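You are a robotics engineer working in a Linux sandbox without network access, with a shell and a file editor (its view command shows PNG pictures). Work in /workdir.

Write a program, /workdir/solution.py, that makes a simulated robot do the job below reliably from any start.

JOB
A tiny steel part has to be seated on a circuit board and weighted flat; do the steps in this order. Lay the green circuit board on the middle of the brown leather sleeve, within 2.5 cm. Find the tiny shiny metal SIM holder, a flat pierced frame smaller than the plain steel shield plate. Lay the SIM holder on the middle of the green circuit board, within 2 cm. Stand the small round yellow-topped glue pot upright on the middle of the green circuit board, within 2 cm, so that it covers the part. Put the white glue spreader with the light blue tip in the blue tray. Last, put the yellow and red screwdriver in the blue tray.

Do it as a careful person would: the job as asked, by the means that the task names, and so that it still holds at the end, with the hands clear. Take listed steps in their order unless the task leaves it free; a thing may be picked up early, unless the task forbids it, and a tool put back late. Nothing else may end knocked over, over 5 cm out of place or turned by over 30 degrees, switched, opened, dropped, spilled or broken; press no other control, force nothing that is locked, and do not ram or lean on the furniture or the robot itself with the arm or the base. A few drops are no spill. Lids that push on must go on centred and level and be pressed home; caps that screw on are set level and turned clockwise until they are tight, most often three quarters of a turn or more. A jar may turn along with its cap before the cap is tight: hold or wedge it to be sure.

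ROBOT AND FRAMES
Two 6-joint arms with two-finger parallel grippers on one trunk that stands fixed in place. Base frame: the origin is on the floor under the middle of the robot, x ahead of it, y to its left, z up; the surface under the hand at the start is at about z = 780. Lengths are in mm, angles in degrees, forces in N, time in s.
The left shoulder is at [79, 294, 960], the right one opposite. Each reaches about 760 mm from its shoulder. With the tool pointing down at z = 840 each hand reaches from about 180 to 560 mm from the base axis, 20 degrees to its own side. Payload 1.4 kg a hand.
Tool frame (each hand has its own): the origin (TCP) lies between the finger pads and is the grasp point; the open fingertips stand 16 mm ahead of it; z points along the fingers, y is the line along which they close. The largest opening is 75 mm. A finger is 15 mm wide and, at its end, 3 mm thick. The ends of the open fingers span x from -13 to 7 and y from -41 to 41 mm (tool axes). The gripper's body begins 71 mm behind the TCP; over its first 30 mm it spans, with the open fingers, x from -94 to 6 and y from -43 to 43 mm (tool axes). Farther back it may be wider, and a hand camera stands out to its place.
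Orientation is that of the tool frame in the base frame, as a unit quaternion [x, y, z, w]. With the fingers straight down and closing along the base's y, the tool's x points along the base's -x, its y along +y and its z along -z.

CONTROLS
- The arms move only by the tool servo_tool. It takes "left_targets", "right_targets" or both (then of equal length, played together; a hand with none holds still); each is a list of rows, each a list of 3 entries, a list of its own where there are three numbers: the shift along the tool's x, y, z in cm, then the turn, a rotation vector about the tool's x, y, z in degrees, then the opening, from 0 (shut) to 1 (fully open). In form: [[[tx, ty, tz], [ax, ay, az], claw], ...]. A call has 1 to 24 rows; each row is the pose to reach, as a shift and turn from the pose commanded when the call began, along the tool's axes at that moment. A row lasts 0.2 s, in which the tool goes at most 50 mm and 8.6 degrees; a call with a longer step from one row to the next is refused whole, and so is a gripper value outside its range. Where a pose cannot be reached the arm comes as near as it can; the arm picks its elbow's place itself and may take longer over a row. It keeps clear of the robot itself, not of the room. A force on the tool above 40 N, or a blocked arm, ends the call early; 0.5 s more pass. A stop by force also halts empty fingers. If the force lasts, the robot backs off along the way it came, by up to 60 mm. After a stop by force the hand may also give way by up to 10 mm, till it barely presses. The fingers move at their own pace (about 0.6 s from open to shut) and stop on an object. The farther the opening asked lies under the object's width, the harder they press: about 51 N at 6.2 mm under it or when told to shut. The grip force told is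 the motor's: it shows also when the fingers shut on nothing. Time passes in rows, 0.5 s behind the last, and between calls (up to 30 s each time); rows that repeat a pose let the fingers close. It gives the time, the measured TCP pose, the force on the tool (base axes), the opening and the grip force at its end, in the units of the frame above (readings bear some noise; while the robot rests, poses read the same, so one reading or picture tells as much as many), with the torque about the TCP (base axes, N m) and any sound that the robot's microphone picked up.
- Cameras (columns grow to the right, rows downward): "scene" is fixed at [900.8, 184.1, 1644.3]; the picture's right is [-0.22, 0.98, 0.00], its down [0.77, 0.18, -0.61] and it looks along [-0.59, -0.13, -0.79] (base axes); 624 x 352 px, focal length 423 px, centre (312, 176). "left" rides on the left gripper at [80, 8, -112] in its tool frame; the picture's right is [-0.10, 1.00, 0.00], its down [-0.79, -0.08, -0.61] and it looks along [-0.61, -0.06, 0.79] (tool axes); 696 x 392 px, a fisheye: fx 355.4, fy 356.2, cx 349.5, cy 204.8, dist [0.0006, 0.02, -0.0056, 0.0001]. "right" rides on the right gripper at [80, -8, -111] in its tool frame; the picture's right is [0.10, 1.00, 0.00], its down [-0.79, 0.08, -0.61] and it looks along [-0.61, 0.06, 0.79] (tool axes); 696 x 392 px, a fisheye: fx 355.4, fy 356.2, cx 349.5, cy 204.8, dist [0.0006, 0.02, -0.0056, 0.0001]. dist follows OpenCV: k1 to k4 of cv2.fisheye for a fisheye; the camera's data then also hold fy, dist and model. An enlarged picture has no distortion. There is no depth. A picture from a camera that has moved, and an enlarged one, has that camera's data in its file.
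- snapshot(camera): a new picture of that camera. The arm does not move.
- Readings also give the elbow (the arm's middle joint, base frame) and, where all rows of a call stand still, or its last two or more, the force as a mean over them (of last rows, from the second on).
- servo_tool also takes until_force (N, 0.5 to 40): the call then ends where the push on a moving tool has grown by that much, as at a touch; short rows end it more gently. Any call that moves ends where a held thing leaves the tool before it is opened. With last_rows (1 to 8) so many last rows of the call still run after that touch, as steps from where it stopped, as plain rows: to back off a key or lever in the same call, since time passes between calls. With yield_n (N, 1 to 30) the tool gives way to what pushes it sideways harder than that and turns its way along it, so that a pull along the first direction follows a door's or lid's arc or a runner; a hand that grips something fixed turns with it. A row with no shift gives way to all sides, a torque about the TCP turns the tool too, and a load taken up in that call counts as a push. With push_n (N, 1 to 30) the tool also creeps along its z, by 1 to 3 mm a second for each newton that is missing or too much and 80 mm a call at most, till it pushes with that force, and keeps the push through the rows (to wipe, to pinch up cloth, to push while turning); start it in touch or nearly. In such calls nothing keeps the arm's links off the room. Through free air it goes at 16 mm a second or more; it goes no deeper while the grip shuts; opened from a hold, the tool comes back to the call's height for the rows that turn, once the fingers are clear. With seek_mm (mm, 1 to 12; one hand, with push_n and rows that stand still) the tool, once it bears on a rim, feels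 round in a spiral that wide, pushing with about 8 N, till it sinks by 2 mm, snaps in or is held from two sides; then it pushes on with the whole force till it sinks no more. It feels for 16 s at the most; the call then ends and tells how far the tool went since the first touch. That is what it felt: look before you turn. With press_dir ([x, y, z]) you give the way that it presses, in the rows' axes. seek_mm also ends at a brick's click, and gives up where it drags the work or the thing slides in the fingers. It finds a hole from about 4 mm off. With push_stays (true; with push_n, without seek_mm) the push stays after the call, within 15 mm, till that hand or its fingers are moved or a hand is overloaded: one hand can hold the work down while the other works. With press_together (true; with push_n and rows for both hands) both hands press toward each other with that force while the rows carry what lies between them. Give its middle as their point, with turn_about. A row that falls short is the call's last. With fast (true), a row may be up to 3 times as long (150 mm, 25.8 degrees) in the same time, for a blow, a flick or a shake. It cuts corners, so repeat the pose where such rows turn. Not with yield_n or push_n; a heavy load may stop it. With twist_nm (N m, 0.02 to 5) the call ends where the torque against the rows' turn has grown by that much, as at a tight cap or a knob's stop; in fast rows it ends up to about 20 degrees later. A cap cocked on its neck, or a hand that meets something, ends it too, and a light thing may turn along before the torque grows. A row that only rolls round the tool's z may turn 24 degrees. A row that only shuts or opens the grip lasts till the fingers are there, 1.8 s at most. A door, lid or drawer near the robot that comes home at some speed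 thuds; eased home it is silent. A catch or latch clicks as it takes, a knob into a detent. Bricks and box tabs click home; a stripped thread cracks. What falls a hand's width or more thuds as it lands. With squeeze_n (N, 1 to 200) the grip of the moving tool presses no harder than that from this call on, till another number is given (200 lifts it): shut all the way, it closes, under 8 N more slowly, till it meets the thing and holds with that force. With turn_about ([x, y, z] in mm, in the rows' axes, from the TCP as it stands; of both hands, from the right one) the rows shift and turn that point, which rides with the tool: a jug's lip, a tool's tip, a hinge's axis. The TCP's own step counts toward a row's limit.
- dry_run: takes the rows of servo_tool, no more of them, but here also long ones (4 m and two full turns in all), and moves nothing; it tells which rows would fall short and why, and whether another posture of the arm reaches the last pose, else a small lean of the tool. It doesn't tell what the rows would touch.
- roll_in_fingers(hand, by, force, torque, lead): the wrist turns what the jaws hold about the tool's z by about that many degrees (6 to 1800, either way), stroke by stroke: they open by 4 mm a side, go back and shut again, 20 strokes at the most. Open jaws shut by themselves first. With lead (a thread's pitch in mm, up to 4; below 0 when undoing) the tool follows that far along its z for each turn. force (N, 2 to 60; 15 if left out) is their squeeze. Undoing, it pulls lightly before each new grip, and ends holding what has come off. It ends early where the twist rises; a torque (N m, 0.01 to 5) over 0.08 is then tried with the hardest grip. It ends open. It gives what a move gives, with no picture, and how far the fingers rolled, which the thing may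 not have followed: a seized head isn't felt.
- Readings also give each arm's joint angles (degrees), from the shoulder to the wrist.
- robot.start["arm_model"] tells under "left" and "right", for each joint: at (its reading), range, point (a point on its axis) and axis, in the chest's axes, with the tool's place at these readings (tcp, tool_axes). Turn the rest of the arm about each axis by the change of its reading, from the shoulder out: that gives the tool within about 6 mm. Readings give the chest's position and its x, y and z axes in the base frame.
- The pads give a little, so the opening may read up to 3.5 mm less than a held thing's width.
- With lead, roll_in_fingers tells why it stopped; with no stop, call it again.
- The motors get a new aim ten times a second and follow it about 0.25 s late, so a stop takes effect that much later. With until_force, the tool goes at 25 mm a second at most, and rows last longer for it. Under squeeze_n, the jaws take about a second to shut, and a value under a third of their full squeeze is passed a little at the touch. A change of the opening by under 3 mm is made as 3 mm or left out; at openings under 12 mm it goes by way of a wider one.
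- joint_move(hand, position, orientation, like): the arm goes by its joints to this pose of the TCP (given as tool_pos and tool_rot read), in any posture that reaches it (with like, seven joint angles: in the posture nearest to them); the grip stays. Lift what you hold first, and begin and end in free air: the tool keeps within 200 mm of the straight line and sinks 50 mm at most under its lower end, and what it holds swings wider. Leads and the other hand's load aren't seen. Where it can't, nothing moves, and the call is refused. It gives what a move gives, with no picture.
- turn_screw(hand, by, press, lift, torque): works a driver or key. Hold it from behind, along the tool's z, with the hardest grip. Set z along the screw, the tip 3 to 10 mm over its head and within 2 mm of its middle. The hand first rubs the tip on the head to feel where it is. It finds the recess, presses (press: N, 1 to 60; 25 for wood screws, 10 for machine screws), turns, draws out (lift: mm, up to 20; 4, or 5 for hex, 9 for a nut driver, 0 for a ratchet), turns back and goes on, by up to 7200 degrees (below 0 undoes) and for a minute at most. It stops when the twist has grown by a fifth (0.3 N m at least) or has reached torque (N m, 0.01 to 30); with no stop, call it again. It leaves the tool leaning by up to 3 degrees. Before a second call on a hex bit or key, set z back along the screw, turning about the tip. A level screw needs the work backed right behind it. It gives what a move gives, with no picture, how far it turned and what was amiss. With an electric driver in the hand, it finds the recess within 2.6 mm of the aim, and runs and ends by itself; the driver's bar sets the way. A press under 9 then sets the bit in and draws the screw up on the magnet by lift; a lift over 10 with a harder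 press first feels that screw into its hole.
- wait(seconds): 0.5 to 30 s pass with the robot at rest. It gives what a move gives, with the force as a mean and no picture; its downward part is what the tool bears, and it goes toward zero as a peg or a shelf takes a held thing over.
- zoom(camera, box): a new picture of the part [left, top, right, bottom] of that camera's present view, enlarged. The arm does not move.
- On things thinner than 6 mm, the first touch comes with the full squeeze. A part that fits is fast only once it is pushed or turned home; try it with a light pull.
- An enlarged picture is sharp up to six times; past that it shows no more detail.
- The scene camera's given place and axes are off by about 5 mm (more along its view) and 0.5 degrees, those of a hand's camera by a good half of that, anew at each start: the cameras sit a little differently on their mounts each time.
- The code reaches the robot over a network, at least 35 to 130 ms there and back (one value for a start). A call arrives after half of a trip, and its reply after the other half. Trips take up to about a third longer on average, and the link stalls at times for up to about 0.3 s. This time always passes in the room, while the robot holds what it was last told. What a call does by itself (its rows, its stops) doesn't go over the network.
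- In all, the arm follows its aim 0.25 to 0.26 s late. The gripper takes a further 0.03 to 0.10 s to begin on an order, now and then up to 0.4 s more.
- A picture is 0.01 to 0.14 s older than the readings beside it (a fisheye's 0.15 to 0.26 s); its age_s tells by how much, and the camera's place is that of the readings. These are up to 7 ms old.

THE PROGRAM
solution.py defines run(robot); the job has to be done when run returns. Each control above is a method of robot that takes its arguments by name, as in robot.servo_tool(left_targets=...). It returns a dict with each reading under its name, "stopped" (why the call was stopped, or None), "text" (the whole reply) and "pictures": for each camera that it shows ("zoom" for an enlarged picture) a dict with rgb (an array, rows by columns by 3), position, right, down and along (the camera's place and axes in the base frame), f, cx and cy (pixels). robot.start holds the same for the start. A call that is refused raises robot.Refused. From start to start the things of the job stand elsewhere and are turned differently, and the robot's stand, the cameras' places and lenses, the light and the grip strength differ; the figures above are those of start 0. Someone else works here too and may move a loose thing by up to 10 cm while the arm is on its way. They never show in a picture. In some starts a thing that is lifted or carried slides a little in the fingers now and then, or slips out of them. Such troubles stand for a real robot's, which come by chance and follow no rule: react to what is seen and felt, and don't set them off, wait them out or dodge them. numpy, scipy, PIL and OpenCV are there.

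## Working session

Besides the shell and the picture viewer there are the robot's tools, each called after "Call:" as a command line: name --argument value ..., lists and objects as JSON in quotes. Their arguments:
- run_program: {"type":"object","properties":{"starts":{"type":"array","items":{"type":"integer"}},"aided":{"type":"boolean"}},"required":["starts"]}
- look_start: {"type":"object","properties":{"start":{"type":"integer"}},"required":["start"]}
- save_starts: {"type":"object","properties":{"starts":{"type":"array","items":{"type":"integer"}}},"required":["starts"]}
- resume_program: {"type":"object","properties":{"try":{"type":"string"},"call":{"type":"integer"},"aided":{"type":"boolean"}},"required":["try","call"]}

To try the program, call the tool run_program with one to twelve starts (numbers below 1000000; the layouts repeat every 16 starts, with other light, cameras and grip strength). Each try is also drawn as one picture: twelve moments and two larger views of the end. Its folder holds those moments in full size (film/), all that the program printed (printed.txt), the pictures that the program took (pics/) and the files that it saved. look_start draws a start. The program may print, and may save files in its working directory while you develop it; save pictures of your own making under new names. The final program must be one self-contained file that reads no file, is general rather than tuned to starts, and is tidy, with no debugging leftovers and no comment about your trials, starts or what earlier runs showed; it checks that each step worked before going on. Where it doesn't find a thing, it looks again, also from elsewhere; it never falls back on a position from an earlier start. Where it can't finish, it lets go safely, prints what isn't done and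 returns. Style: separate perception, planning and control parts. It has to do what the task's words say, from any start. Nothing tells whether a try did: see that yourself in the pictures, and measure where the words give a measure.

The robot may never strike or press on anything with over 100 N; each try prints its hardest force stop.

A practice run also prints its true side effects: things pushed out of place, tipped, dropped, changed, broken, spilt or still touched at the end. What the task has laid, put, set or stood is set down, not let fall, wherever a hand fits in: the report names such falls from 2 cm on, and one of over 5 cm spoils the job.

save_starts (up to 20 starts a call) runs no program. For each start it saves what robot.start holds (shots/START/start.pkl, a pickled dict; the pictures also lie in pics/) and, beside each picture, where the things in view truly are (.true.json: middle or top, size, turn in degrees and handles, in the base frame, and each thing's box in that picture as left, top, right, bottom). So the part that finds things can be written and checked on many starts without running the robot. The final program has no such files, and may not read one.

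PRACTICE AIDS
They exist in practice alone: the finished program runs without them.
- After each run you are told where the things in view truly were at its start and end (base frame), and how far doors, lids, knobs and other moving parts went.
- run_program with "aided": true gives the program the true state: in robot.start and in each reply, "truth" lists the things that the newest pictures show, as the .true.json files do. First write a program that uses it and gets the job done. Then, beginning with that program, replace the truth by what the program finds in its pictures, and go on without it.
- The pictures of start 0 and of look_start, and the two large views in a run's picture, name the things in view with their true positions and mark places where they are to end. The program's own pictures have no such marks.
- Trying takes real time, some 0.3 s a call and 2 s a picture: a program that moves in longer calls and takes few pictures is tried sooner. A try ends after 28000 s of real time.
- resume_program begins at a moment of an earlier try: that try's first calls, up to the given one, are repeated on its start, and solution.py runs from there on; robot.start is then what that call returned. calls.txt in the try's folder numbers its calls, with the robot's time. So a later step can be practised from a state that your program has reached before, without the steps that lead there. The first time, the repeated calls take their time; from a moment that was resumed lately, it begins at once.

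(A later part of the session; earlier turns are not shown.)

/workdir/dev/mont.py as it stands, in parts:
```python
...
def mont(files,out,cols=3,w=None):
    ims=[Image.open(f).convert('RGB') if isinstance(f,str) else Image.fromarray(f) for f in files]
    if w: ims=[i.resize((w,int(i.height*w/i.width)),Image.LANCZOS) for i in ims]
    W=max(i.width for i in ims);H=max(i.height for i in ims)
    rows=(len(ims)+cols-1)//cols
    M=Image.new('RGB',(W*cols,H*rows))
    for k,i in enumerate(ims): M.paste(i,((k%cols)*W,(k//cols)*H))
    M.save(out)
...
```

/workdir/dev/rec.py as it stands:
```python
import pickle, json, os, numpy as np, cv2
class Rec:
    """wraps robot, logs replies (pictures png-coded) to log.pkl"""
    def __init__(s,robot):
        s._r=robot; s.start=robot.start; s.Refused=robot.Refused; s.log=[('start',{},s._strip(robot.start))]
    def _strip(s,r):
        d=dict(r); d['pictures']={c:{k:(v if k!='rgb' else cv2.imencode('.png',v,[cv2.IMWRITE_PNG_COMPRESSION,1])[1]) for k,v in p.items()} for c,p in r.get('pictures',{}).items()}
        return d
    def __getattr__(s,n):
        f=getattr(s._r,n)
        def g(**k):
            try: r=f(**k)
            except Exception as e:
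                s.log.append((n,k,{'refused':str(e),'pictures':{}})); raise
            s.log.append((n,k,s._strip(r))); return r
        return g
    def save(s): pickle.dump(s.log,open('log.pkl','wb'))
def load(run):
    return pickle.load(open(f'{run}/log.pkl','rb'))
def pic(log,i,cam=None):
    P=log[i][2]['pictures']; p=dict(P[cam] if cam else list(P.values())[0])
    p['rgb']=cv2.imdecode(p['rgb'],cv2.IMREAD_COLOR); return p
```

```bash
cd /workdir; mkdir -p dev/parts; cat > dev/parts/10_geometry.py <<'E'
"""Seat a SIM holder on a circuit board under a glue pot, then put two tools in the tray.

Perception turns camera pictures into top views of the bench, finds the things in them and
measures where a hand truly is by matching its camera's view to the table cloth.
Planning chooses hands, grasps and places from the arm model.
Control moves the hands under visual feedback and checks every step.
Lengths are in mm and angles in radians, in the robot's base frame.
"""
import copy
import itertools
from dataclasses import dataclass, field

import cv2
import numpy as np
from scipy import ndimage
from scipy.optimize import least_squares
from scipy.spatial.transform import Rotation

TABLE_Z = 780.0
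UP = np.array([0.0, 0.0, 1.0])
HANDS = ("left", "right")


# ======================================================================================
# Geometry
# ======================================================================================

def turn(vector):
    """Rotation matrix of a rotation vector."""
    return cv2.Rodrigues(np.asarray(vector, float))[0]


def turn_vector(matrix):
    return Rotation.from_matrix(matrix).as_rotvec()


def yaw_turn(angle):
    return turn(UP * angle)


def heading(angle):
    return np.array([np.cos(angle), np.sin(angle), 0.0])


def unit(vector):
    return vector / np.linalg.norm(vector, axis=-1, keepdims=True)


def wrap(angle, period=2 * np.pi):
    return (angle + period / 2) % period - period / 2


def flat_distance(a, b):
    return float(np.hypot(a[0] - b[0], a[1] - b[1]))


class Pose:
    """A rigid frame: origin p and axes R (columns)."""

    def __init__(self, p, R):
        self.p = np.array(p, float)
        self.R = np.array(R, float)

    def __matmul__(self, other):
        return Pose(self.p + self.R @ other.p, self.R @ other.R)

    def inverse(self):
        return Pose(-self.R.T @ self.p, self.R.T)

    def apply(self, points):
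        return np.asarray(points, float) @ self.R.T + self.p

    def shifted(self, shift):
        return Pose(self.p + shift, self.R)

    def gap(self, other):
        """Shift and rotation vector, in base axes, that lead from this pose to the other."""
        return other.p - self.p, turn_vector(other.R @ self.R.T)

    def moved(self, shift, rotation):
        return Pose(self.p + shift, turn(rotation) @ self.R)

E
cat > dev/parts/20_camera.py <<'E'

# ======================================================================================
# Perception: cameras, top views and the cloth map
# ======================================================================================

class View:
    """A picture with its camera model (pinhole or fisheye)."""

    def __init__(self, picture):
        self.rgb = picture["rgb"]
        axes = np.array([picture["right"], picture["down"], picture["along"]], float).T
        u, _, vt = np.linalg.svd(axes)
        self.pose = Pose(picture["position"], u @ vt)
        self.focal = np.array([picture["f"], picture.get("fy", picture["f"])], float)
        self.centre = np.array([picture["cx"], picture["cy"]], float) - 0.5
        self.dist = picture.get("dist")
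        self.hidden = None

    def placed(self, pose):
        view = copy.copy(self)
        view.pose = pose
        return view

    def project(self, points):
        return self.pixels((np.asarray(points, float) - self.pose.p) @ self.pose.R)

    def pixels(self, local):
        """Pixels of points given in the camera's own frame."""
        if self.dist is None:
            return local[..., :2] / np.maximum(local[..., 2:], 1e-3) * self.focal + self.centre
        radius = np.hypot(local[..., 0], local[..., 1]) + 1e-9
        angle = np.arctan2(radius, local[..., 2])
        bent = angle * np.polyval([*self.dist[::-1], 1.0], angle * angle)
        return local[..., :2] * (bent / radius)[..., None] * self.focal + self.centre

    def shows(self, points, margin=0.0):
        pixel = self.project(points)
        size = np.array(self.rgb.shape[1::-1])
        return np.all((pixel > margin - 0.6) & (pixel < size - 0.4 - margin), axis=-1)

    def slide(self, point, z):
        """The point at height z that lies on the same line of sight as the given one."""
        ray = point - self.pose.p
        return self.pose.p + ray * (z - self.pose.p[2]) / ray[..., 2:]


class TopView:
    """Pictures redrawn on a level plane: rows run along x, columns along y."""

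    def __init__(self, views, low, high, step, z):
        self.low, self.step, self.z = np.array(low[:2], float), step, z
        self.eye = views[0].pose.p
        self.shape = tuple(int(n) for n in np.ceil((np.array(high[:2]) - self.low) / step))
        self.rgb = np.zeros(self.shape + (3,), np.float32)
        self.valid = np.zeros(self.shape, bool)
        for view in views:
            self._draw(view)

    @classmethod
    def around(cls, views, point, radius, step, z):
        return cls(views, point[:2] - radius, point[:2] + radius, step, z)

    def world(self, cells):
        xy = self.low + np.asarray(cells, float) * self.step
        return np.concatenate([xy, np.full(xy.shape[:-1] + (1,), self.z)], axis=-1)

    def cell(self, points):
        return (np.asarray(points, float)[..., :2] - self.low) / self.step

    def cells(self, stride=1):
        return np.stack(np.mgrid[:self.shape[0]:stride, :self.shape[1]:stride], axis=-1)

    def sample(self, image, points, fill=0.0):
        return ndimage.map_coordinates(image.astype(np.float32, copy=False),
                                       np.moveaxis(self.cell(points), -1, 0), order=1, cval=fill)

    def _draw(self, view):
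        stride = 12
        coarse = self.cells(stride)
        seen = coarse[view.shows(self.world(coarse))]
        if not len(seen):
            return
        low = np.maximum(seen.min(0) - 3 * stride, 0)
        high = np.minimum(seen.max(0) + 3 * stride, self.shape)
        part = np.s_[low[0]:high[0], low[1]:high[1]]
        pixel = view.project(self.world(np.stack(np.mgrid[part], axis=-1))).astype(np.float32)
        size = np.array(view.rgb.shape[1::-1])
        inside = np.all((pixel > -0.6) & (pixel < size - 0.4), axis=-1)
        pixel[~inside] = 0
        if view.hidden is not None:
            inside &= cv2.remap(view.hidden, pixel, None, cv2.INTER_NEAREST) == 0
        middle = self.world(seen.mean(0))
        spans = view.project(middle + np.eye(3)[:2] * self.step) - view.project(middle)
        shrink = np.linalg.svd(spans)[1].min()
        source = view.rgb.astype(np.float32)
        if shrink > 1.2:
            source = cv2.GaussianBlur(source, (0, 0), 0.45 * shrink)
        drawn = cv2.remap(source, pixel, None, cv2.INTER_LINEAR, borderMode=cv2.BORDER_REPLICATE)
        self.rgb[part][inside] = drawn[inside]
        self.valid[part] |= inside


def blur(image, sigma):
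    return cv2.GaussianBlur(image.astype(np.float32, copy=False), (0, 0), max(sigma, 0.3))


def disc(radius):
    size = 2 * max(1, int(round(radius))) + 1
    return cv2.getStructuringElement(cv2.MORPH_ELLIPSE, (size, size))


def morph(mask, operation, radius):
    return cv2.morphologyEx(mask.astype(np.uint8), operation, disc(radius)) > 0


def blueness(rgb):
    return (rgb[..., 2] - rgb[..., 0]) / (rgb[..., 2] + rgb[..., 0] + 20.0)


def cloth_mask(top):
    """Where a top view shows blue, with the cloth's pale stripes filled in."""
    blue = blueness(blur(top.rgb, 1.0 / top.step))
    bluish = blue[top.valid & (blue > 0.06)]
    if bluish.size < 50:
        return np.zeros(top.shape, bool)
    mask = top.valid & (blue > 0.4 * np.median(bluish))
    mask = morph(morph(mask, cv2.MORPH_OPEN, 1.5 / top.step), cv2.MORPH_CLOSE, 6.0 / top.step)
    return morph(mask & top.valid, cv2.MORPH_ERODE, 2.0 / top.step)


def cloth_pattern(top):
    """The cloth's pattern free of light and colour cast (zero elsewhere), and its mask."""
    mask = cloth_mask(top)
    weight = mask.astype(np.float32)[..., None]

    def smooth(image, millimetres):
        sigma = millimetres / top.step
        return blur(image * weight, sigma) / (blur(weight, sigma)[..., None] + 1e-4)

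    level = np.log(top.rgb[..., [0, 2]] + 12.0)
    detail = smooth(level, 0.8) - smooth(level, 7.0)
    spread = np.sqrt(smooth(detail * detail, 9.0) + 0.04 ** 2)
    return (detail / spread * weight).astype(np.float32), mask


class ClothMap:
    """The cloth as the scene camera sees it; hand cameras are located against it."""

    LOW, HIGH = (140.0, -640.0), (900.0, 700.0)
    ROUNDS = ((2.0, 56, 52, 5.0), (2.0, 44, 12, 2.5), (1.0, 32, 4, 1.0), (1.0, 26, 3, 0.7))

    def __init__(self, views):
        self.layers = {}
        for step in (1.0, 2.0):
            top = TopView(views, self.LOW, self.HIGH, step, TABLE_Z)
            self.layers[step] = (top, *cloth_pattern(top))

    def locate(self, view, guess, rough=True):
        """The camera's true pose, or None. Unless rough, the guess must be good to 10 mm."""
        pose, share, count = guess, 0.0, 0
        for step, patch, search, tolerance in self.ROUNDS[0 if rough else 1:]:
            seen, true = self._matches(view.placed(pose), step, patch, search)
            if len(seen) < 8:
                return None
            pose, agree = self._fit(pose, seen, true, tolerance)
            share, count = agree.mean(), agree.sum()
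        self.quality = (share, count)
        shift, rotation = guess.gap(pose)
        plausible = np.linalg.norm(shift) < 60 and np.linalg.norm(rotation) < 0.25
        return pose if plausible and share > 0.55 and count >= 14 else None

    def _matches(self, view, step, patch, search):
        """Pairs of table points: where the view puts a patch of cloth and where the map has it."""
        chart, known, known_mask = self.layers[step]
        radius = np.clip(1.5 * (view.pose.p[2] - TABLE_Z), 150, 300)
        middle = view.pose.p + 0.4 * radius * view.pose.R[:, 2]
        low = np.clip(np.round(chart.cell(middle - radius)), 0, chart.shape).astype(int)
        high = np.clip(np.round(chart.cell(middle + radius)), 0, chart.shape).astype(int)
        half, reach = int(patch / 2 / step), int(search / step)
        if np.any(high - low < 4 * half):
            return [], []
        top = TopView([view], chart.world(low), chart.world(high), step, TABLE_Z)
        pattern, mask = cloth_pattern(top)
        stride = int(np.clip(np.sqrt(mask.sum() / 260.0), half / 2, 2 * half))
        seen, true = [], []
        for cell in top.cells(stride).reshape(-1, 2):
            corner = cell + low - half - reach
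            span = 2 * (half + reach)
            if np.any(cell < half) or np.any(cell + half > top.shape) or np.any(corner < 0) \
                    or np.any(corner + span > chart.shape):
                continue
            own = np.s_[cell[0] - half:cell[0] + half, cell[1] - half:cell[1] + half]
            area = np.s_[corner[0]:corner[0] + span, corner[1]:corner[1] + span]
            if mask[own].mean() < 0.7 or known_mask[area].mean() < 0.4 or pattern[own].std() < 0.45:
                continue
            score = cv2.matchTemplate(known[area], pattern[own], cv2.TM_CCORR_NORMED)
            peak = refined_peak(score)
            if peak is not None and score.max() > 0.5:
                seen.append(top.world(cell))
                true.append(top.world(cell + peak - reach))
        return np.array(seen), np.array(true)

    @staticmethod
    def _fit(pose, seen, true, tolerance):
        """The camera pose that most pairs agree with."""
        rays = unit(seen - pose.p)
        scale = np.linalg.norm(seen - pose.p, axis=1)
        weight = np.minimum(1.0, 1.3 * np.median(scale) / scale)[:, None]

        def errors(change, pick=slice(None)):
            eye = pose.p + change[:3]
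            turned = rays[pick] @ turn(change[3:] / 200.0).T
            hits = eye + turned * (TABLE_Z - eye[2]) / np.minimum(turned[:, 2:], -0.05)
            return ((hits - true[pick]) * weight[pick])[:, :2]

        def improve(change, pick, rounds):
            for _ in range(rounds):
                base = errors(change, pick).ravel()
                slopes = np.stack([errors(change + e, pick).ravel() - base for e in np.eye(6) * 0.1], 1) * 10
                change = change - np.linalg.solve(slopes.T @ slopes + 1e-3 * np.eye(6),
                                                  slopes.T @ base + 1e-3 * change)
            return change

        def cost(change):
            return np.minimum(np.linalg.norm(errors(change), axis=1), tolerance).sum()

        chance = np.random.default_rng(0)
        trials = [improve(np.zeros(6), chance.choice(len(seen), 4, replace=False), 2)
                  for _ in range(150 if tolerance > 3 else 30)]
        best = min(trials, key=cost)
        for _ in range(3):
            agree = np.linalg.norm(errors(best), axis=1) < tolerance
            if agree.sum() >= 4:
                best = improve(best, agree, 2)
        return pose.moved(best[:3], best[3:] / 200.0), agree


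def refined_peak(score):
    """Row and column of a score's maximum, between cells; None if it lies on the border."""
    i, j = np.unravel_index(np.argmax(score), score.shape)
    if not (0 < i < score.shape[0] - 1 and 0 < j < score.shape[1] - 1):
        return None
    s = score[i - 1:i + 2, j - 1:j + 2].astype(float)
    slope = np.array([s[2, 1] - s[0, 1], s[1, 2] - s[1, 0]]) / 2
    mixed = (s[2, 2] + s[0, 0] - s[2, 0] - s[0, 2]) / 4
    bend = np.array([[s[2, 1] + s[0, 1] - 2 * s[1, 1], mixed], [mixed, s[1, 2] + s[1, 0] - 2 * s[1, 1]]])
    return np.array([i, j]) - np.clip(np.linalg.solve(bend - 1e-6 * np.eye(2), slope), -1, 1)

E
cat > dev/build.sh <<'E'
#!/bin/bash
cd /workdir; cat dev/parts/*.py > dev/sol.py
E
chmod +x dev/build.sh; dev/build.sh
cat > dev/t2.py <<'E'
import sys,time;sys.path.insert(0,'dev')
from sol import *; import rec; from mont import mont
np.set_printoptions(precision=1,suppress=True,linewidth=200)
ims=[]
for run in sys.argv[1:]:
    log=rec.load(run)
    vs=[View(rec.pic(log,i)) for i,l in enumerate(log) if l[0]=='zoom' and l[1]['camera']=='scene']
    t=time.time();M=ClothMap(vs);print(run,'map',time.time()-t)
    for i,l in enumerate(log):
        if l[0]=='snapshot' and l[1]['camera']!='scene':
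            h=l[1]['camera'];r=log[i-1][2];tool=Pose(r[h+'_tool_pos'],Rotation.from_quat(r[h+'_tool_rot']).as_matrix())
            for k in (i,i+1):
                v=View(rec.pic(log,k));t=time.time();M.quality=None
                P=M.locate(v,v.pose)
                if P is None: print(h,k,'FAIL',M.quality);continue
                T=P@v.pose.inverse()@tool;d,w=tool.gap(T)
                print(h,k,tool.p,'d',d,'rot base',np.degrees(w),'tool',np.degrees(tool.R.T@w),np.array(M.quality)*[100,1],'%.2f'%(time.time()-t))
                if k==i: ims.append(v.rgb)
mont(ims[:12],'out/b.png',4,420)
E
python3 dev/t2.py runs/004_start*
```

```text
runs/004_start10 map 0.45821309089660645
left 24 [458.4 312.8 866.4] d [-11.2  -2.1   4.3] rot base [-1.4  0.4  5.2] tool [ 1.3  0.4 -5.2] [ 89.1 155. ] 0.78
left 25 [458.4 312.8 866.4] d [-11.7  -1.8   4.1] rot base [-1.7  0.2  5. ] tool [ 1.7  0.2 -5. ] [ 80. 120.] 0.80
left 28 [358.4 212.2 862.8] d [-13.9   0.3   3.4] rot base [-1.1  0.5  5.3] tool [ 1.2  0.1 -5.3] [ 85.8 163. ] 0.78
left 29 [358.4 212.2 862.8] d [-14.2   0.4   3.6] rot base [-1.2  0.5  5.1] tool [ 1.3  0.1 -5.1] [ 88.3 188. ] 0.81
left 32 [389.   85.4 867.6] d [-14.5   2.1   2.2] rot base [-0.6  0.7  5.2] tool [ 0.8  0.2 -5.2] [ 83.2 153. ] 0.88
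left 33 [389.   85.4 867.6] d [-14.6   2.1   2.4] rot base [-0.6  0.8  5.1] tool [ 0.9  0.3 -5.2] [ 92.1 187. ] 0.75
left 36 [363.8 -85.6 868. ] d [-16.1   5.6  -0.6] rot base [-0.5  1.8  4.6] tool [ 0.7  0.7 -4.8] [ 81.5 110. ] 0.86
left 37 [363.8 -85.6 868. ] d [-16.6   5.1  -0.9] rot base [-0.2  1.6  4.7] tool [ 0.4  0.8 -4.9] [ 83.9 104. ] 0.82
right 42 [402.2 -33.3 868.8] d [-8.7 -3.1  0.7] rot base [-1.1  0.9  1. ] tool [ 0.3  1.4 -1. ] [ 85.4 176. ] 0.89
right 43 [402.2 -33.3 868.8] d [-8.5 -3.1  0.6] rot base [-1.2  1.   0.9] tool [ 0.4  1.5 -0.9] [ 81.8 162. ] 0.91
right 46 [ 370.  -321.3  887. ] d [-9.1  2.1  0.9] rot base [0.4 1.2 0.9] tool [-0.3  1.2 -0.9] [70.9 73. ] 0.80
right 47 FAIL (np.float64(0.2857142857142857), np.int64(4))
runs/004_start4 map 0.4739112854003906
left 25 [494.2 323.  865. ] d [-8.2 -6.3  6.4] rot base [ 0.   4.7 -1.4] tool [-0.3  4.7  1.4] [ 83.6 112. ] 0.64
left 26 [494.2 323.  865. ] d [-8.2 -6.3  6. ] rot base [-0.1  4.7 -1.4] tool [-0.1  4.7  1.4] [ 85.2 156. ] 0.82
left 29 [314.9 188.4 863.5] d [-4.3  5.4  6.2] rot base [ 2.5  4.1 -1.2] tool [-0.7  4.8  1.1] [ 83.1 162. ] 0.81
left 30 [314.9 188.4 863.5] d [-4.3  5.4  6.3] rot base [ 2.5  4.3 -1.2] tool [-0.6  4.9  1.2] [ 89.7 200. ] 0.79
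left 33 [457.1 183.9 866.3] d [-5.8  1.4  6.2] rot base [ 2.   4.3 -1.5] tool [-0.7  4.7  1.5] [ 86.6 149. ] 0.81
left 34 [457.1 183.9 866.3] d [-5.6  1.3  6.4] rot base [ 2.   4.5 -1.5] tool [-0.6  4.9  1.5] [ 80.4 160. ] 0.84
left 37 [461.8  77.9 868.9] d [-5.   6.6  3.3] rot base [ 3.3  3.9 -1.4] tool [-0.9  5.   1.5] [ 79.6 144. ] 0.89
left 38 [461.8  77.9 868.9] d [-4.8  6.6  3.3] rot base [ 3.3  4.1 -1.5] tool [-0.8  5.2  1.5] [ 81.9 181. ] 0.86
right 43 [340.1 -40.1 867.6] d [ -1.8 -10.8   6.9] rot base [-0.5  0.5  1.7] tool [-0.   0.7 -1.7] [77.8 77. ] 0.76
right 44 [340.1 -40.1 867.6] d [ -1.6 -11.6   7.1] rot base [-0.4  0.7  1.8] tool [-0.1  0.8 -1.8] [ 85.4 152. ] 0.85
right 47 [ 423.1 -220.6  886.5] d [ -2.4 -11.3   9. ] rot base [-0.1  0.6  1.2] tool [-0.1  0.6 -1.2] [69. 58.] 0.73
right 48 FAIL (np.float64(0.46153846153846156), np.int64(6))
runs/004_start7 map 0.49594545364379883
left 26 [483.4 428.3 866.3] d [ 8.3 -6.1 -6.3] rot base [ 0.8 -0.5  1.8] tool [-0.7 -0.7 -1.8] [ 76.8 146. ] 0.76
left 27 [483.4 428.3 866.3] d [ 8.4 -6.6 -6.2] rot base [ 1.1 -0.3  2.1] tool [-1.  -0.6 -2. ] [ 88.6 132. ] 0.76
left 30 [349.3 427.9 862.8] d [ 9.  -6.6 -5.7] rot base [ 0.9 -0.   1.8] tool [-0.8 -0.4 -1.8] [ 75.5 145. ] 0.72
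left 31 [349.3 427.9 862.8] d [ 9.4 -7.4 -6.9] rot base [ 1.1 -0.2  2. ] tool [-0.9 -0.6 -2. ] [ 91.5 205. ] 0.82
left 34 [351.9 296.5 863.3] d [ 7.5 -4.9 -5.8] rot base [ 1.  -0.8  1.7] tool [-1.  -0.8 -1.7] [ 62.1 136. ] 0.81
left 35 [351.9 296.5 863.3] d [ 7.3 -6.2 -4.9] rot base [ 1.4 -0.5  2.1] tool [-1.3 -0.5 -2.1] [ 94.5 208. ] 0.76
left 38 [433.9   6.9 868.4] d [ 4.5 -5.4 -5.4] rot base [ 0.8 -0.9  2. ] tool [-1.5 -0.2 -1.8] [ 87.1 121. ] 0.79
left 39 [433.9   6.9 868.4] d [ 4.2 -5.8 -5.6] rot base [ 1.  -0.9  2. ] tool [-1.6 -0.1 -1.8] [ 85.8 127. ] 0.84
right 44 [349.3 111.4 870.6] d [ 12.7 -11.    0.1] rot base [-4.3 -2.4  4.7] tool [ 3.   2.2 -5.7] [ 91.6 207. ] 0.90
right 45 [349.3 111.4 870.6] d [ 12.8 -11.   -0.2] rot base [-4.4 -2.4  4.6] tool [ 3.1  2.2 -5.6] [ 93.9 230. ] 0.88
right 48 [ 422.6 -221.   886.6] d [ 5.6 -6.6  6.8] rot base [-3.3  0.5  4.9] tool [ 3.1  1.2 -5. ] [73.1 57. ] 0.78
right 49 FAIL None
```

```bash
cd /workdir
cat > dev/parts/50_model.py <<'E'

# ======================================================================================
# Planning: the arm model
# ======================================================================================

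class ArmModel:
    """Forward and inverse kinematics of one arm (yaw, three pitches, yaw, roll)."""

    JOINTS = [0, 1, 3, 4, 5, 6]
    AHEAD = np.radians([0, 0, 90, 0, 90, 0])

    def __init__(self, start, name):
        data = start["arm_model"][name]
        chest = Pose(start["chest position"], np.array(start["chest axes"]).T)
        self.at = np.radians(data["at"])[self.JOINTS]
        self.limits = np.radians(data["range"])[self.JOINTS]
        self.points = chest.apply(np.array(data["point"])[self.JOINTS])
        self.axes = unit(np.array(data["axis"])[self.JOINTS] @ chest.R.T)
        axes = Rotation.from_matrix(np.array(data["tool_axes"]).T).as_matrix()
        self.tool = chest @ Pose(data["tcp"], axes)
        links = self.links(self.AHEAD)
        self.ahead = links[-1] @ self.tool
        points = np.array([link.apply(p) for link, p in zip(links, self.points)])
        self.signs = np.sign([(link.R @ a)[k] for link, a, k in zip(links, self.axes, (2, 1, 1, 1, 2, 0))])
        self.base = points[0]
        wrist = np.array([points[4][0], self.base[1], points[5][2]])
        self.to_wrist = wrist - self.ahead.p
        plane = [complex(p[0] - self.base[0], -p[2]) for p in (*points[1:4], wrist)]
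        self.shoulder = plane[0]
        self.upper, self.fore, self.last = np.diff(plane)

    def links(self, joints):
        frames, frame = [], Pose(np.zeros(3), np.eye(3))
        for point, axis, angle in zip(self.points, self.axes, joints - self.at):
            rotation = turn(axis * angle)
            frame = frame @ Pose(point - rotation @ point, rotation)
            frames.append(frame)
        return frames

    def pose(self, joints):
        return self.links(joints)[-1] @ self.tool

    def solve(self, pose):
        """Joint angles for a tool pose, and the room left to the nearest limit (mm or degrees)."""
        relative = pose.R @ self.ahead.R.T
        wrist = pose.p + relative @ self.to_wrist
        out = wrist - self.base
        yaw = np.arctan2(out[1], out[0])
        n = yaw_turn(-yaw) @ relative
        pitch = np.arctan2(-n[2, 0], n[0, 0])
        span = complex(np.hypot(out[0], out[1]), -wrist[2]) - self.last * np.exp(1j * pitch) - self.shoulder
        upper, fore = abs(self.upper), abs(self.fore)
        bend = np.arccos(np.clip((abs(span) ** 2 - upper ** 2 - fore ** 2) / (2 * upper * fore), -1, 1))
        elbow = bend - np.angle(self.fore / self.upper)
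        shoulder = np.angle(span / (self.upper + self.fore * np.exp(1j * elbow)))
        angles = [yaw, shoulder, elbow, pitch - shoulder - elbow,
                  np.arcsin(np.clip(n[1, 0], -1, 1)), np.arctan2(-n[1, 2], n[1, 1])]
        joints = self.AHEAD + self.signs * wrap(np.array(angles))
        room = np.degrees(np.minimum(joints - self.limits[:, 0], self.limits[:, 1] - joints))
        return joints, min(room.min(), upper + fore - abs(span))

    def bearing(self, point):
        return np.arctan2(point[1] - self.base[1], point[0] - self.base[0])


def tool_axes(yaw, lean=0.0):
    """Tool axes pointing down with the camera behind, facing yaw, fingers leaning out ahead."""
    return yaw_turn(yaw) @ turn([0.0, -lean, 0.0]) @ np.diag([-1.0, 1.0, -1.0])

E
cat > dev/exp_lib.py <<'E'
from sol import *
np.set_printoptions(precision=1,suppress=True,linewidth=200)
def scene_views(robot):
    whole=View(robot.snapshot(camera='scene')['pictures']['scene'])
    g=np.array([[x,y,780] for x in range(220,830,10) for y in range(-520,580,10)])
    u=whole.project(g);vs=[]
    for j in range(6):
        for i in range(6):
            b=[104*i,352*j/6,104*(i+1),352*(j+1)/6]
            if ((u[:,0]>b[0])&(u[:,0]<b[2])&(u[:,1]>b[1])&(u[:,1]<b[3])).sum()>3:
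                vs.append(View(robot.zoom(camera='scene',box=b)['pictures']['zoom']))
    return vs
class H:
    def __init__(s,robot,name):
        s.robot=robot;s.n=name;s.model=ArmModel(robot.start,name);s.note(robot.start);s.cmd=s.read;s.open=1.
        s.d=np.zeros(3);s.E=np.eye(3);s.known=False
    def note(s,r):
        n=s.n;s.read=Pose(r[n+'_tool_pos'],Rotation.from_quat(r[n+'_tool_rot']).as_matrix());s.r=r
        s.F=np.array(r[n+'_contact_force']);s.w=r[n+'_grip_width'];s.gf=r[n+'_grip_force']
    def true(s): return Pose(s.read.p+s.d,s.read.R@s.E)
    def tocmd(s,P): return Pose(P.p-s.d,P.R@s.E.T)
    def park(s):
        sg=1 if s.n=='left' else -1;P=Pose([220,sg*420,980],tool_axes(sg*.5))
        s.note(s.robot.joint_move(hand=s.n,position=P.p.tolist(),orientation=Rotation.from_matrix(P.R).as_quat().tolist()));s.cmd=P
    def play(s,poses,**k):
        for i in range(0,len(poses),24):
            c=poses[i:i+24];inv=s.cmd.inverse();rows=[]
            for P in c:
                Q=inv@P;rows.append([(Q.p/10).tolist(),np.degrees(turn_vector(Q.R)).tolist(),s.open])
            r=s.robot.servo_tool(**{s.n+'_targets':rows},**k);s.note(r);s.cmd=c[-1]
            if r['stopped']: print('STOPPED',r['stopped']);s.cmd=s.read;return False
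        return True
    def line(s,P,step=15,hold=1,**k):
        d,w=s.cmd.gap(P);n=int(max(1,np.ceil(np.linalg.norm(d)/step),np.ceil(np.degrees(np.linalg.norm(w))/5)))
        return s.play([s.cmd.moved(d*(i+1)/n,w*(i+1)/n) for i in range(n)]+[P]*hold,**k)
    def travel(s,P):
        a,_=s.model.solve(s.cmd);b,m=s.model.solve(P)
        if m<0: print('UNREACH',m)
        n=2
        while True:
            ps=[s.model.pose(a+(b-a)*t) for t in np.linspace(0,1,n)]
            if all(np.linalg.norm(x.gap(y)[0])<35 and np.linalg.norm(x.gap(y)[1])<.13 for x,y in zip(ps,ps[1:])):break
            n+=1
        return s.play(ps[1:-1]+[P,P])
    def grip(s,o,rows=3,**k):
        s.open=o;return s.play([s.cmd]*rows,**k)
    def look(s,M,tag=''):
        v=View(s.robot.snapshot(camera=s.n)['pictures'][s.n]);mount=s.read.inverse()@v.pose
        P=M.locate(v,s.true()@mount,rough=not s.known)
        if P is None: print('NOLOC');return
        T=P@mount.inverse();s.d=T.p-s.read.p;s.E=s.read.R.T@T.R;s.known=True
        h=s.w/2+1.5;tips=T.apply([[0,-h,16],[0,h,16]])
        print(tag,'cmd',s.cmd.p,'lag',s.cmd.gap(s.read)[0],np.degrees(s.cmd.gap(s.read)[1]),'true',T.p,'E',np.degrees(turn_vector(s.E)),'d',s.d,'tipz',tips[:,2]-780,'F',s.F,'w',s.w,s.gf)
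        return v.placed(P)
    def settle(s,M,G,n=2):
        for _ in range(n):
            d,w=s.true().gap(G);s.line(s.cmd.moved(d,w));s.look(M,' settle')
E
cat > solution.py <<'E'
import sys; sys.path.insert(0,'/workdir/dev')
from exp_lib import *
from rec import Rec
def run(robot):
    robot=Rec(robot)
    try: go(robot)
    finally: robot.save()
def go(robot):
    T={t['name']:t for t in robot.start['truth'] if 'centre' in t}
    L,R=H(robot,'left'),H(robot,'right');L.park();R.park()
    vs=scene_views(robot);M=ClothMap(vs)
    for nm,op in (('green circuit board',.8),('sim holder',.5)):
        t=T[nm];c=np.array(t['centre']);az=L.model.bearing(c)
        yaw=np.radians(t['yaw']+(90 if nm=='sim holder' else 0));yaw=az+wrap(yaw-az,np.pi)
        print(nm,'roll',np.degrees(yaw-az))
        G=Pose([c[0],c[1],796],tool_axes(yaw))
        L.travel(L.tocmd(G.shifted([0,0,50])));L.look(M)
        if nm!='sim holder':
            for o in (1,.5,0):
                L.grip(o,5);robot.zoom(camera='left',box=[230,120,470,360]);robot.snapshot(camera='left')
            sv=View(robot.start['pictures']['scene']);u=sv.project(L.read.p+[0,0,80])
            robot.zoom(camera='scene',box=[u[0]-104,u[1]-59,u[0]+104,u[1]+59])
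        L.grip(op)
        L.settle(M,G.shifted([0,0,25]),1);L.settle(M,G.shifted([0,0,10]),2)
        for k in range(9):
            L.line(L.cmd.shifted([0,0,-2.]),hold=2);L.look(M,' down')
        robot.zoom(camera='left',box=[230,80,470,320])
        L.grip(0,6);L.look(M,'shut');robot.zoom(camera='left',box=[230,80,470,320])
        L.line(L.cmd.shifted([0,0,30.]),step=5);L.look(M,'lift');robot.zoom(camera='left',box=[230,80,470,320])
        print([ (x['centre'],x['yaw'],x['tilt']) for x in robot.log[-1][2]['truth'] if x['name']==nm])
        L.line(L.cmd.shifted([0,0,-26.]),step=5);L.look(M,'back');L.grip(op)
        L.line(L.cmd.shifted([0,0,60.]));L.look(M,'up')
E
dev/build.sh; python3 - <<'E'
import sys;sys.path.insert(0,'/workdir/dev')
from sol import *;import pickle
st=pickle.load(open('/workdir/shots/3/start.pkl','rb'))
for h in HANDS:
    m=ArmModel(st,h);g=np.random.default_rng(0);e=0
    for i in range(200):
        q=np.radians([0,50,70,50,90,0])+g.uniform(-.6,.6,6);e=max(e,np.abs(m.solve(m.pose(q))[0]-q).max())
    print(np.degrees(e),m.signs,m.to_wrist,m.shoulder,m.upper,m.fore,m.last)
E
```

```text
0.049748764936860174 [-1.  1.  1.  1.  1. -1.] [-166.27737973    0.17494348   44.04141355] (20.00097441831784-959.8j) (-0.0050850240408095715-263.97594536882593j) (244.9626674980609-60.05125287357578j) (74.05676387532958-0.042704715890067746j)
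0.024005836727299786 [ 1.  1.  1.  1. -1.  1.] [-1.66242034e+02  6.15143305e-02  4.40140491e+01] (19.94088730063092-959.8j) (0.016709976407810245-264.03656936638004j) (245.00518792084452-59.9416042974708j) (73.99882676321386-0.02569228815673341j)
```

Call:
run_program --starts '[10]' --aided true

```text
start 10: the program ran to its end; ended at 90 s after 109 calls; force stops 1, the hardest at 40 N; side effects: none; picture: runs/005_start10/film.png
truly, at the start (base frame, mm): green circuit board middle [459.0, 314.0, 781.0], turned -34.0 degrees; brown leather phone sleeve middle [389.0, 86.0, 782.0], turned -173.0 degrees; sim holder middle [365.0, -84.0, 781.0], turned 123.0 degrees; screen glue pot middle [358.0, 213.0, 786.0], turned 166.0 degrees; glue spreader middle [403.0, -35.0, 786.0], turned -4.0 degrees; parts tray top [370.0, -320.0, 783.0], turned 0.0 degrees; yellow and red screwdriver middle [638.0, -43.0, 808.0], turned -75.0 degrees; black circuit board middle [370.0, -250.0, 785.0], turned 5.0 degrees; parts tray middle [370.0, -320.0, 800.0], turned 0.0 degrees; heating plate dial middle [536.0, 323.0, 811.0], turned to 0.0 degrees (shut 0.0, open 270.0); spare phone battery middle [370.0, -370.0, 786.0], turned 2.0 degrees; mobile phone middle [547.0, -176.0, 784.0], turned 2.0 degrees; white corner bracket middle [545.0, 14.0, 781.0], turned -90.0 degrees; ultrasonic bath start key middle [570.0, 652.0, 815.0], slid to -0.0 (shut 0.0, open 2.0); heating plate middle [610.0, 385.0, 815.0], turned -90.0 degrees; spare phone battery middle [550.0, -294.0, 782.0], turned -88.0 degrees
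truly, at the end (base frame, mm): green circuit board middle [435.0, 379.0, 781.0], turned -34.0 degrees; brown leather phone sleeve middle [389.0, 86.0, 782.0], turned -173.0 degrees; sim holder middle [366.0, -84.0, 781.0], turned 123.0 degrees; screen glue pot middle [358.0, 213.0, 786.0], turned 166.0 degrees; glue spreader middle [403.0, -35.0, 786.0], turned -4.0 degrees; parts tray top [370.0, -320.0, 783.0], turned 0.0 degrees; yellow and red screwdriver middle [638.0, -43.0, 808.0], turned -75.0 degrees; black circuit board middle [370.0, -250.0, 785.0], turned 5.0 degrees; white corner bracket middle [545.0, 14.0, 781.0], turned -90.0 degrees; mobile phone middle [547.0, -176.0, 784.0], turned 2.0 degrees; remote number zero key middle [575.0, -64.0, 797.0], slid to -0.0 (shut 0.0, open 1.0); remote list key middle [573.0, -48.0, 797.0], slid to -0.0 (shut 0.0, open 1.0); remote last key middle [577.0, -80.0, 797.0], slid to -0.0 (shut 0.0, open 1.0); remote number eight key middle [586.0, -62.0, 797.0], slid to -0.0 (shut 0.0, open 1.0); remote number seven key middle [584.0, -46.0, 797.0], slid to -0.0 (shut 0.0, open 1.0); remote number nine key middle [588.0, -78.0, 797.0], slid to -0.0 (shut 0.0, open 1.0)
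truly, parts that move: heating plate dial turns from 0 (shut) to 270 (open) degrees: 0 at the start, 0 to 0 on the way, 0 at the end; ultrasonic bath start key slides from 0 (shut) to 2 (open) mm: -0 at the start, -0 to -0 on the way, -0 at the end; charger start key slides from 0 (shut) to 2 (open) mm: -0 at the start, -0 to -0 on the way, -0 at the end; cell tester slider slides from 0 (shut) to 4 (open) mm: -0 at the start, -0 to -0 on the way, -0 at the end; tweezers upper leg turns from 0 (shut) to 3 (open) degrees: -0 at the start, -0 to -0 on the way, -0 at the end; remote number zero key slides from 0 (shut) to 1 (open) mm: -0 at the start, -0 to -0 on the way, -0 at the end; remote list key slides from 0 (shut) to 1 (open) mm: -0 at the start, -0 to -0 on the way, -0 at the end; remote last key slides from 0 (shut) to 1 (open) mm: -0 at the start, -0 to -0 on the way, -0 at the end
8 -0.6] w 38.1 0.0
 down cmd [372.2 -89.1 808.8] lag [ 0.6  1.3 -2.4] [ 0.2  0.7 -0.2] true [365.2 -85.3 807.6] E [-0.5  1.3 -5.4] d [-7.6  2.5  1.2] tipz [11.7 11.5] F [ 3.9 -3.3 -0.4] w 38.1 0.1
 down cmd [372.2 -89.1 806.8] lag [ 0.6  0.2 -2. ] [ 0.1  0.6 -0.2] true [365.2 -86.4 806. ] E [-0.5  1.4 -5.4] d [-7.6  2.5  1.2] tipz [10.1  9.9] F [ 1.7 -1.8  0.4] w 38.1 0.0
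 down cmd [372.2 -89.1 804.8] lag [-0.2 -0.1 -1.6] [ 0.   0.4 -0.2] true [364.3 -86.8 804.5] E [-0.5  1.3 -5.4] d [-7.7  2.4  1.3] tipz [8.7 8.3] F [ 5.  -3.   0.7] w 38.1 0.1
 down cmd [372.2 -89.1 802.8] lag [-0.8  0.9 -2.9] [ 0.2  0.7 -0.2] true [363.6 -85.9 801. ] E [-0.5  1.4 -5.4] d [-7.8  2.3  1.1] tipz [5.1 4.9] F [ 4.8 -3.8 -0.7] w 38.1 0.0
 down cmd [372.2 -89.1 800.8] lag [-0.6 -0.1 -1.4] [ 0.   0.4 -0.2] true [364.  -86.8 800.5] E [-0.5  1.4 -5.4] d [-7.6  2.4  1.1] tipz [4.7 4.3] F [ 2.8 -2.2 -0.1] w 38.1 0.0
 down cmd [372.2 -89.1 798.8] lag [-0.2 -0.3  0.5] [-0.1  0.4 -0.2] true [364.3 -87.1 800.5] E [-0.5  1.4 -5.3] d [-7.7  2.3  1.2] tipz [4.7 4.2] F [ 2.6 -2.2  0.2] w 38.1 0.0
 down cmd [372.2 -89.1 796.8] lag [ 0.6 -1.2  2.4] [-0.3  0.2 -0.3] true [365.2 -87.8 800.6] E [-0.5  1.4 -5.4] d [-7.6  2.5  1.4] tipz [5.  4.3] F [ 1.7 -3.   1.5] w 38.1 0.1
 down cmd [372.2 -89.1 794.8] lag [ 1.2 -1.6  4.1] [-0.3  0.1 -0.2] true [365.8 -88.3 800.4] E [-0.5  1.4 -5.4] d [-7.6  2.4  1.5] tipz [4.8 4.1] F [ 3.6 -3.9  1.6] w 38.1 0.0
 down cmd [372.2 -89.1 792.8] lag [ 1.1 -1.8  6. ] [-0.3  0.1 -0.2] true [365.9 -88.4 800.4] E [-0.5  1.4 -5.4] d [-7.4  2.5  1.6] tipz [4.8 4.1] F [ 3.1 -3.6  1.8] w 38.1 0.1
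shut cmd [372.2 -89.1 792.8] lag [ 1.2 -0.7  5.9] [-0.1 -0.1 -0.3] true [365.8 -87.1 800.3] E [-0.5  1.4 -5.4] d [-7.6  2.7  1.6] tipz [4.5 4.2] F [-0.1  0.6  0.6] w 14.8 50.2
STOPPED stopped in row 4 (left hand): the force on the tool passed its limit at 40 N (the readings are from after the stop); the commanded pose is now the measured one
lift cmd [371.3 -88.8 803.6] lag [0. 0. 0.] [0. 0. 0.] true [363.9 -86.8 805.1] E [-0.4  1.3 -5.4] d [-7.4  2.   1.5] tipz [9.1 9.1] F [-3.8  4.4 -0.8] w 0.0 38.8
[([368.0, -87.0, 781.0], 122.0, 0)]
back cmd [371.3 -88.8 777.6] lag [ 2.  -2.  20.9] [-0.5 -0.4 -0. ] true [365.7 -88.8 800.7] E [-0.4  1.3 -5.3] d [-7.6  2.   2.2] tipz [4.7 4.7] F [ 3.  -1.9  8.9] w 0.0 38.2
up cmd [371.3 -88.8 837.6] lag [ -3.2   3.2 -13.3] [1.1 1.4 0.1] true [360.1 -84.1 825.3] E [-0.4  1.4 -5.4] d [-8.   1.5  1. ] tipz [29.  29.7] F [ 0.2 -0.1 -2.3] w 38.1 0.1
```

```bash
cd /workdir; head -24 runs/005_start10/printed.txt | cut -c1-200; cat > dev/show.py <<'E'
import sys;sys.path.insert(0,'/workdir/dev')
import rec; from mont import mont
# show.py run out cols width filter(kind:camera) [i0 i1]
run,out,cols,w,f=sys.argv[1:6];log=rec.load(run)
if f[0].isdigit(): idx=[int(x) for x in f.split(',')]
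else:
    kind,cam=f.split(':');idx=[i for i,l in enumerate(log) if kind in l[0] and any(c in l[1].get('camera','-') for c in cam.split(','))]
    if len(sys.argv)>6: idx=idx[int(sys.argv[6]):int(sys.argv[7]) if len(sys.argv)>7 else None]
print(idx);mont([rec.pic(log,i)['rgb'] for i in idx],out,int(cols),int(w) or None)
E
python3 dev/show.py runs/005_start10 out/a.png 3 500 zoom:left; python3 dev/show.py runs/005_start10 out/b.png 1 900 zoom:scene -1
```

```text
green circuit board roll -36.0382376810258
 cmd [459. 314. 846.] lag [-3.  -1.8  2.7] [-0.1  0.   0.6] true [440.9 313.5 852. ] E [ 1.1 -0.7 -5.4] d [-15.1   1.3   3.3] tipz [56.9 55.2] F [-3.  -0.5  0.2] w 75.0 0.1
 settle cmd [476.2 314.6 815.1] lag [-1.4  0.6  2.6] [-0.4  0.1  0.3] true [459.7 317.5 820.5] E [ 1.  -0.9 -5.5] d [-15.1   2.3   2.8] tipz [24.6 24.3] F [-6.   0.8  1.4] w 60.2 0.1
 settle cmd [475.6 311.1 800.6] lag [ 3.4  2.4 10.5] [ 0.1 -1.1  0.3] true [463.7 316.2 814. ] E [ 1.  -0.8 -5.5] d [-15.3   2.7   2.9] tipz [17.4 18.7] F [-5.5  0.6  3. ] w 60.2 0.0
 settle cmd [470.9 308.9 792.6] lag [ 8.3  4.  17.8] [ 0.8 -2.3  0.3] true [463.8 316.7 815.4] E [ 0.5 -0.6 -5.5] d [-15.4   3.8   5. ] tipz [18.4 20.4] F [-2.7  0.2  6.8] w 60.0 0.1
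 down cmd [470.9 308.9 790.6] lag [ 8.3  3.9 19.8] [ 0.9 -2.3  0.3] true [463.9 315.9 813.9] E [ 0.8 -0.8 -5.5] d [-15.3   3.1   3.5] tipz [17.1 18.8] F [-3.6  1.   6.9] w 60.2 0.2
 down cmd [470.9 308.9 788.6] lag [ 8.4  3.9 21.7] [ 0.9 -2.3  0.3] true [464.  316.  813.9] E [ 0.9 -0.8 -5.5] d [-15.3   3.2   3.6] tipz [17.1 18.8] F [-3.3  0.7  7.1] w 60.2 0.1
 down cmd [470.9 308.9 786.6] lag [ 8.4  4.  23.6] [ 0.9 -2.3  0.3] true [463.8 316.4 814.6] E [ 0.7 -0.7 -5.5] d [-15.5   3.5   4.4] tipz [17.7 19.6] F [-3.2  1.   7.4] w 60.0 0.0
 down cmd [470.9 308.9 784.6] lag [ 8.4  4.1 25.4] [ 1.  -2.2  0.3] true [463.8 316.1 814.2] E [ 0.7 -0.8 -5.5] d [-15.5   3.1   4.2] tipz [17.3 19.1] F [-5.3  0.6  7.3] w 60.0 0.0
 down cmd [470.9 308.9 782.6] lag [ 8.5  4.2 27.3] [ 1.1 -2.3  0.3] true [464.  316.1 813.9] E [ 0.8 -0.7 -5.5] d [-15.4   3.    4. ] tipz [17.  18.8] F [-1.3  0.9 11.2] w 60.0 0.0
 down cmd [470.9 308.9 780.6] lag [ 8.5  4.1 29.2] [ 1.1 -2.4  0.3] true [463.9 316.1 813.9] E [ 0.8 -0.8 -5.5] d [-15.5   3.1   4.1] tipz [16.9 18.9] F [-2.  -0.7 10.7] w 59.8 0.0
 down cmd [470.9 308.9 778.6] lag [ 8.5  4.3 31. ] [ 1.2 -2.3  0.5] true [463.8 316.4 814.5] E [ 0.7 -0.7 -5.5] d [-15.6   3.2   4.9] tipz [17.4 19.6] F [-2.3 -0.2 12.1] w 59.8 0.0
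 down cmd [470.9 308.9 776.6] lag [ 8.9  4.2 32.6] [ 1.2 -2.6  0.4] true [464.  316.3 813.5] E [ 0.7 -0.8 -5.5] d [-15.8   3.2   4.3] tipz [16.4 18.7] F [-1.   0.4 11.5] w 59.8 0.1
 down cmd [470.9 308.9 774.6] lag [ 8.9  4.3 34.5] [ 1.3 -2.6  0.6] true [464.  316.4 813.6] E [ 0.7 -0.8 -5.5] d [-15.8   3.2   4.5] tipz [16.4 18.7] F [-3.1 -0.7 13.1] w 59.8 0.0
shut cmd [470.9 308.9 774.6] lag [15.8  7.7 28.2] [ 2.  -4.3  1.1] true [471.4 320.4 806.7] E [ 0.6 -0.6 -5.6] d [-15.3   3.8   3.9] tipz [10.6 10.8] F [-2.1  1.1  8.8] w 0.0 38.9
lift cmd [470.9 308.9 804.6] lag [0.  2.7 1.6] [ 0.5 -0.1  0.5] true [456.1 314.3 808.9] E [ 0.9 -0.8 -5.5] d [-14.8   2.7   2.7] tipz [12.9 12.9] F [-4.5  0.3 -0.9] w 0.0 38.4
[([435.0, 379.0, 781.0], -34.0, 0)]
back cmd [470.9 308.9 778.6] lag [ 2.1  2.8 23.2] [ 0.5 -0.5  0.6] true [457.4 314.6 805.9] E [ 1.  -0.7 -5.5] d [-15.6   2.9   4.1] tipz [9.9 9.9] F [-1.3  0.7  9.3] w 0.0 38.6
up cmd [470.9 308.9 838.6] lag [ -2.9  -2.5 -11.3] [-0.5  1.6 -0.6] true [453.4 307.5 829.3] E [ 1.1 -1.  -5.2] d [-14.6   1.1   2. ] tipz [34.5 32.2] F [-0.4 -1.  -2.3] w 60.0 0.0
sim holder roll 84.52637043151606
 cmd [379.6 -85.1 844. ] lag [ 1.3  3.  -0.6] [-0.  -0.3 -0.1] true [373.3 -81.2 845.1] E [-0.4  1.3 -5.3] d [-7.6  0.9  1.7] tipz [48.3 49.9] F [ 0.3  0.3 -0.2] w 60.0 0.0
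 settle cmd [371.  -86.5 816.3] lag [-0.   2.5 -7.5] [ 0.4  0.8 -0.2] true [363.8 -81.7 809.7] E [-0.5  1.4 -5.4] d [-7.2  2.3  0.9] tipz [13.3 14.1] F [ 6.3 -5.5 -1. ] w 38.1 0.1
 settle cmd [372.2 -88.7 812.7] lag [ 0.3  2.5 -5.9] [ 0.4  0.9 -0.1] true [365.  -83.6 807.9] E [-0.5  1.3 -5.4] d [-7.5  2.6  1.1] tipz [11.9 11.9] F [ 5.1 -4.  -1.4] w 38.1 0.1
 settle cmd [372.2 -89.1 810.8] lag [ 0.1  2.  -4. ] [ 0.3  0.9 -0.2] true [364.7 -84.7 807.9] E [-0.5  1.4 -5.4] d [-7.6  2.4  1.1] tipz [11.9 11.8] F [ 4.8 -3.8 -0.6] w 38.1 0.0
[25, 28, 31, 59, 62, 65, 98, 101, 104]
[33]
```

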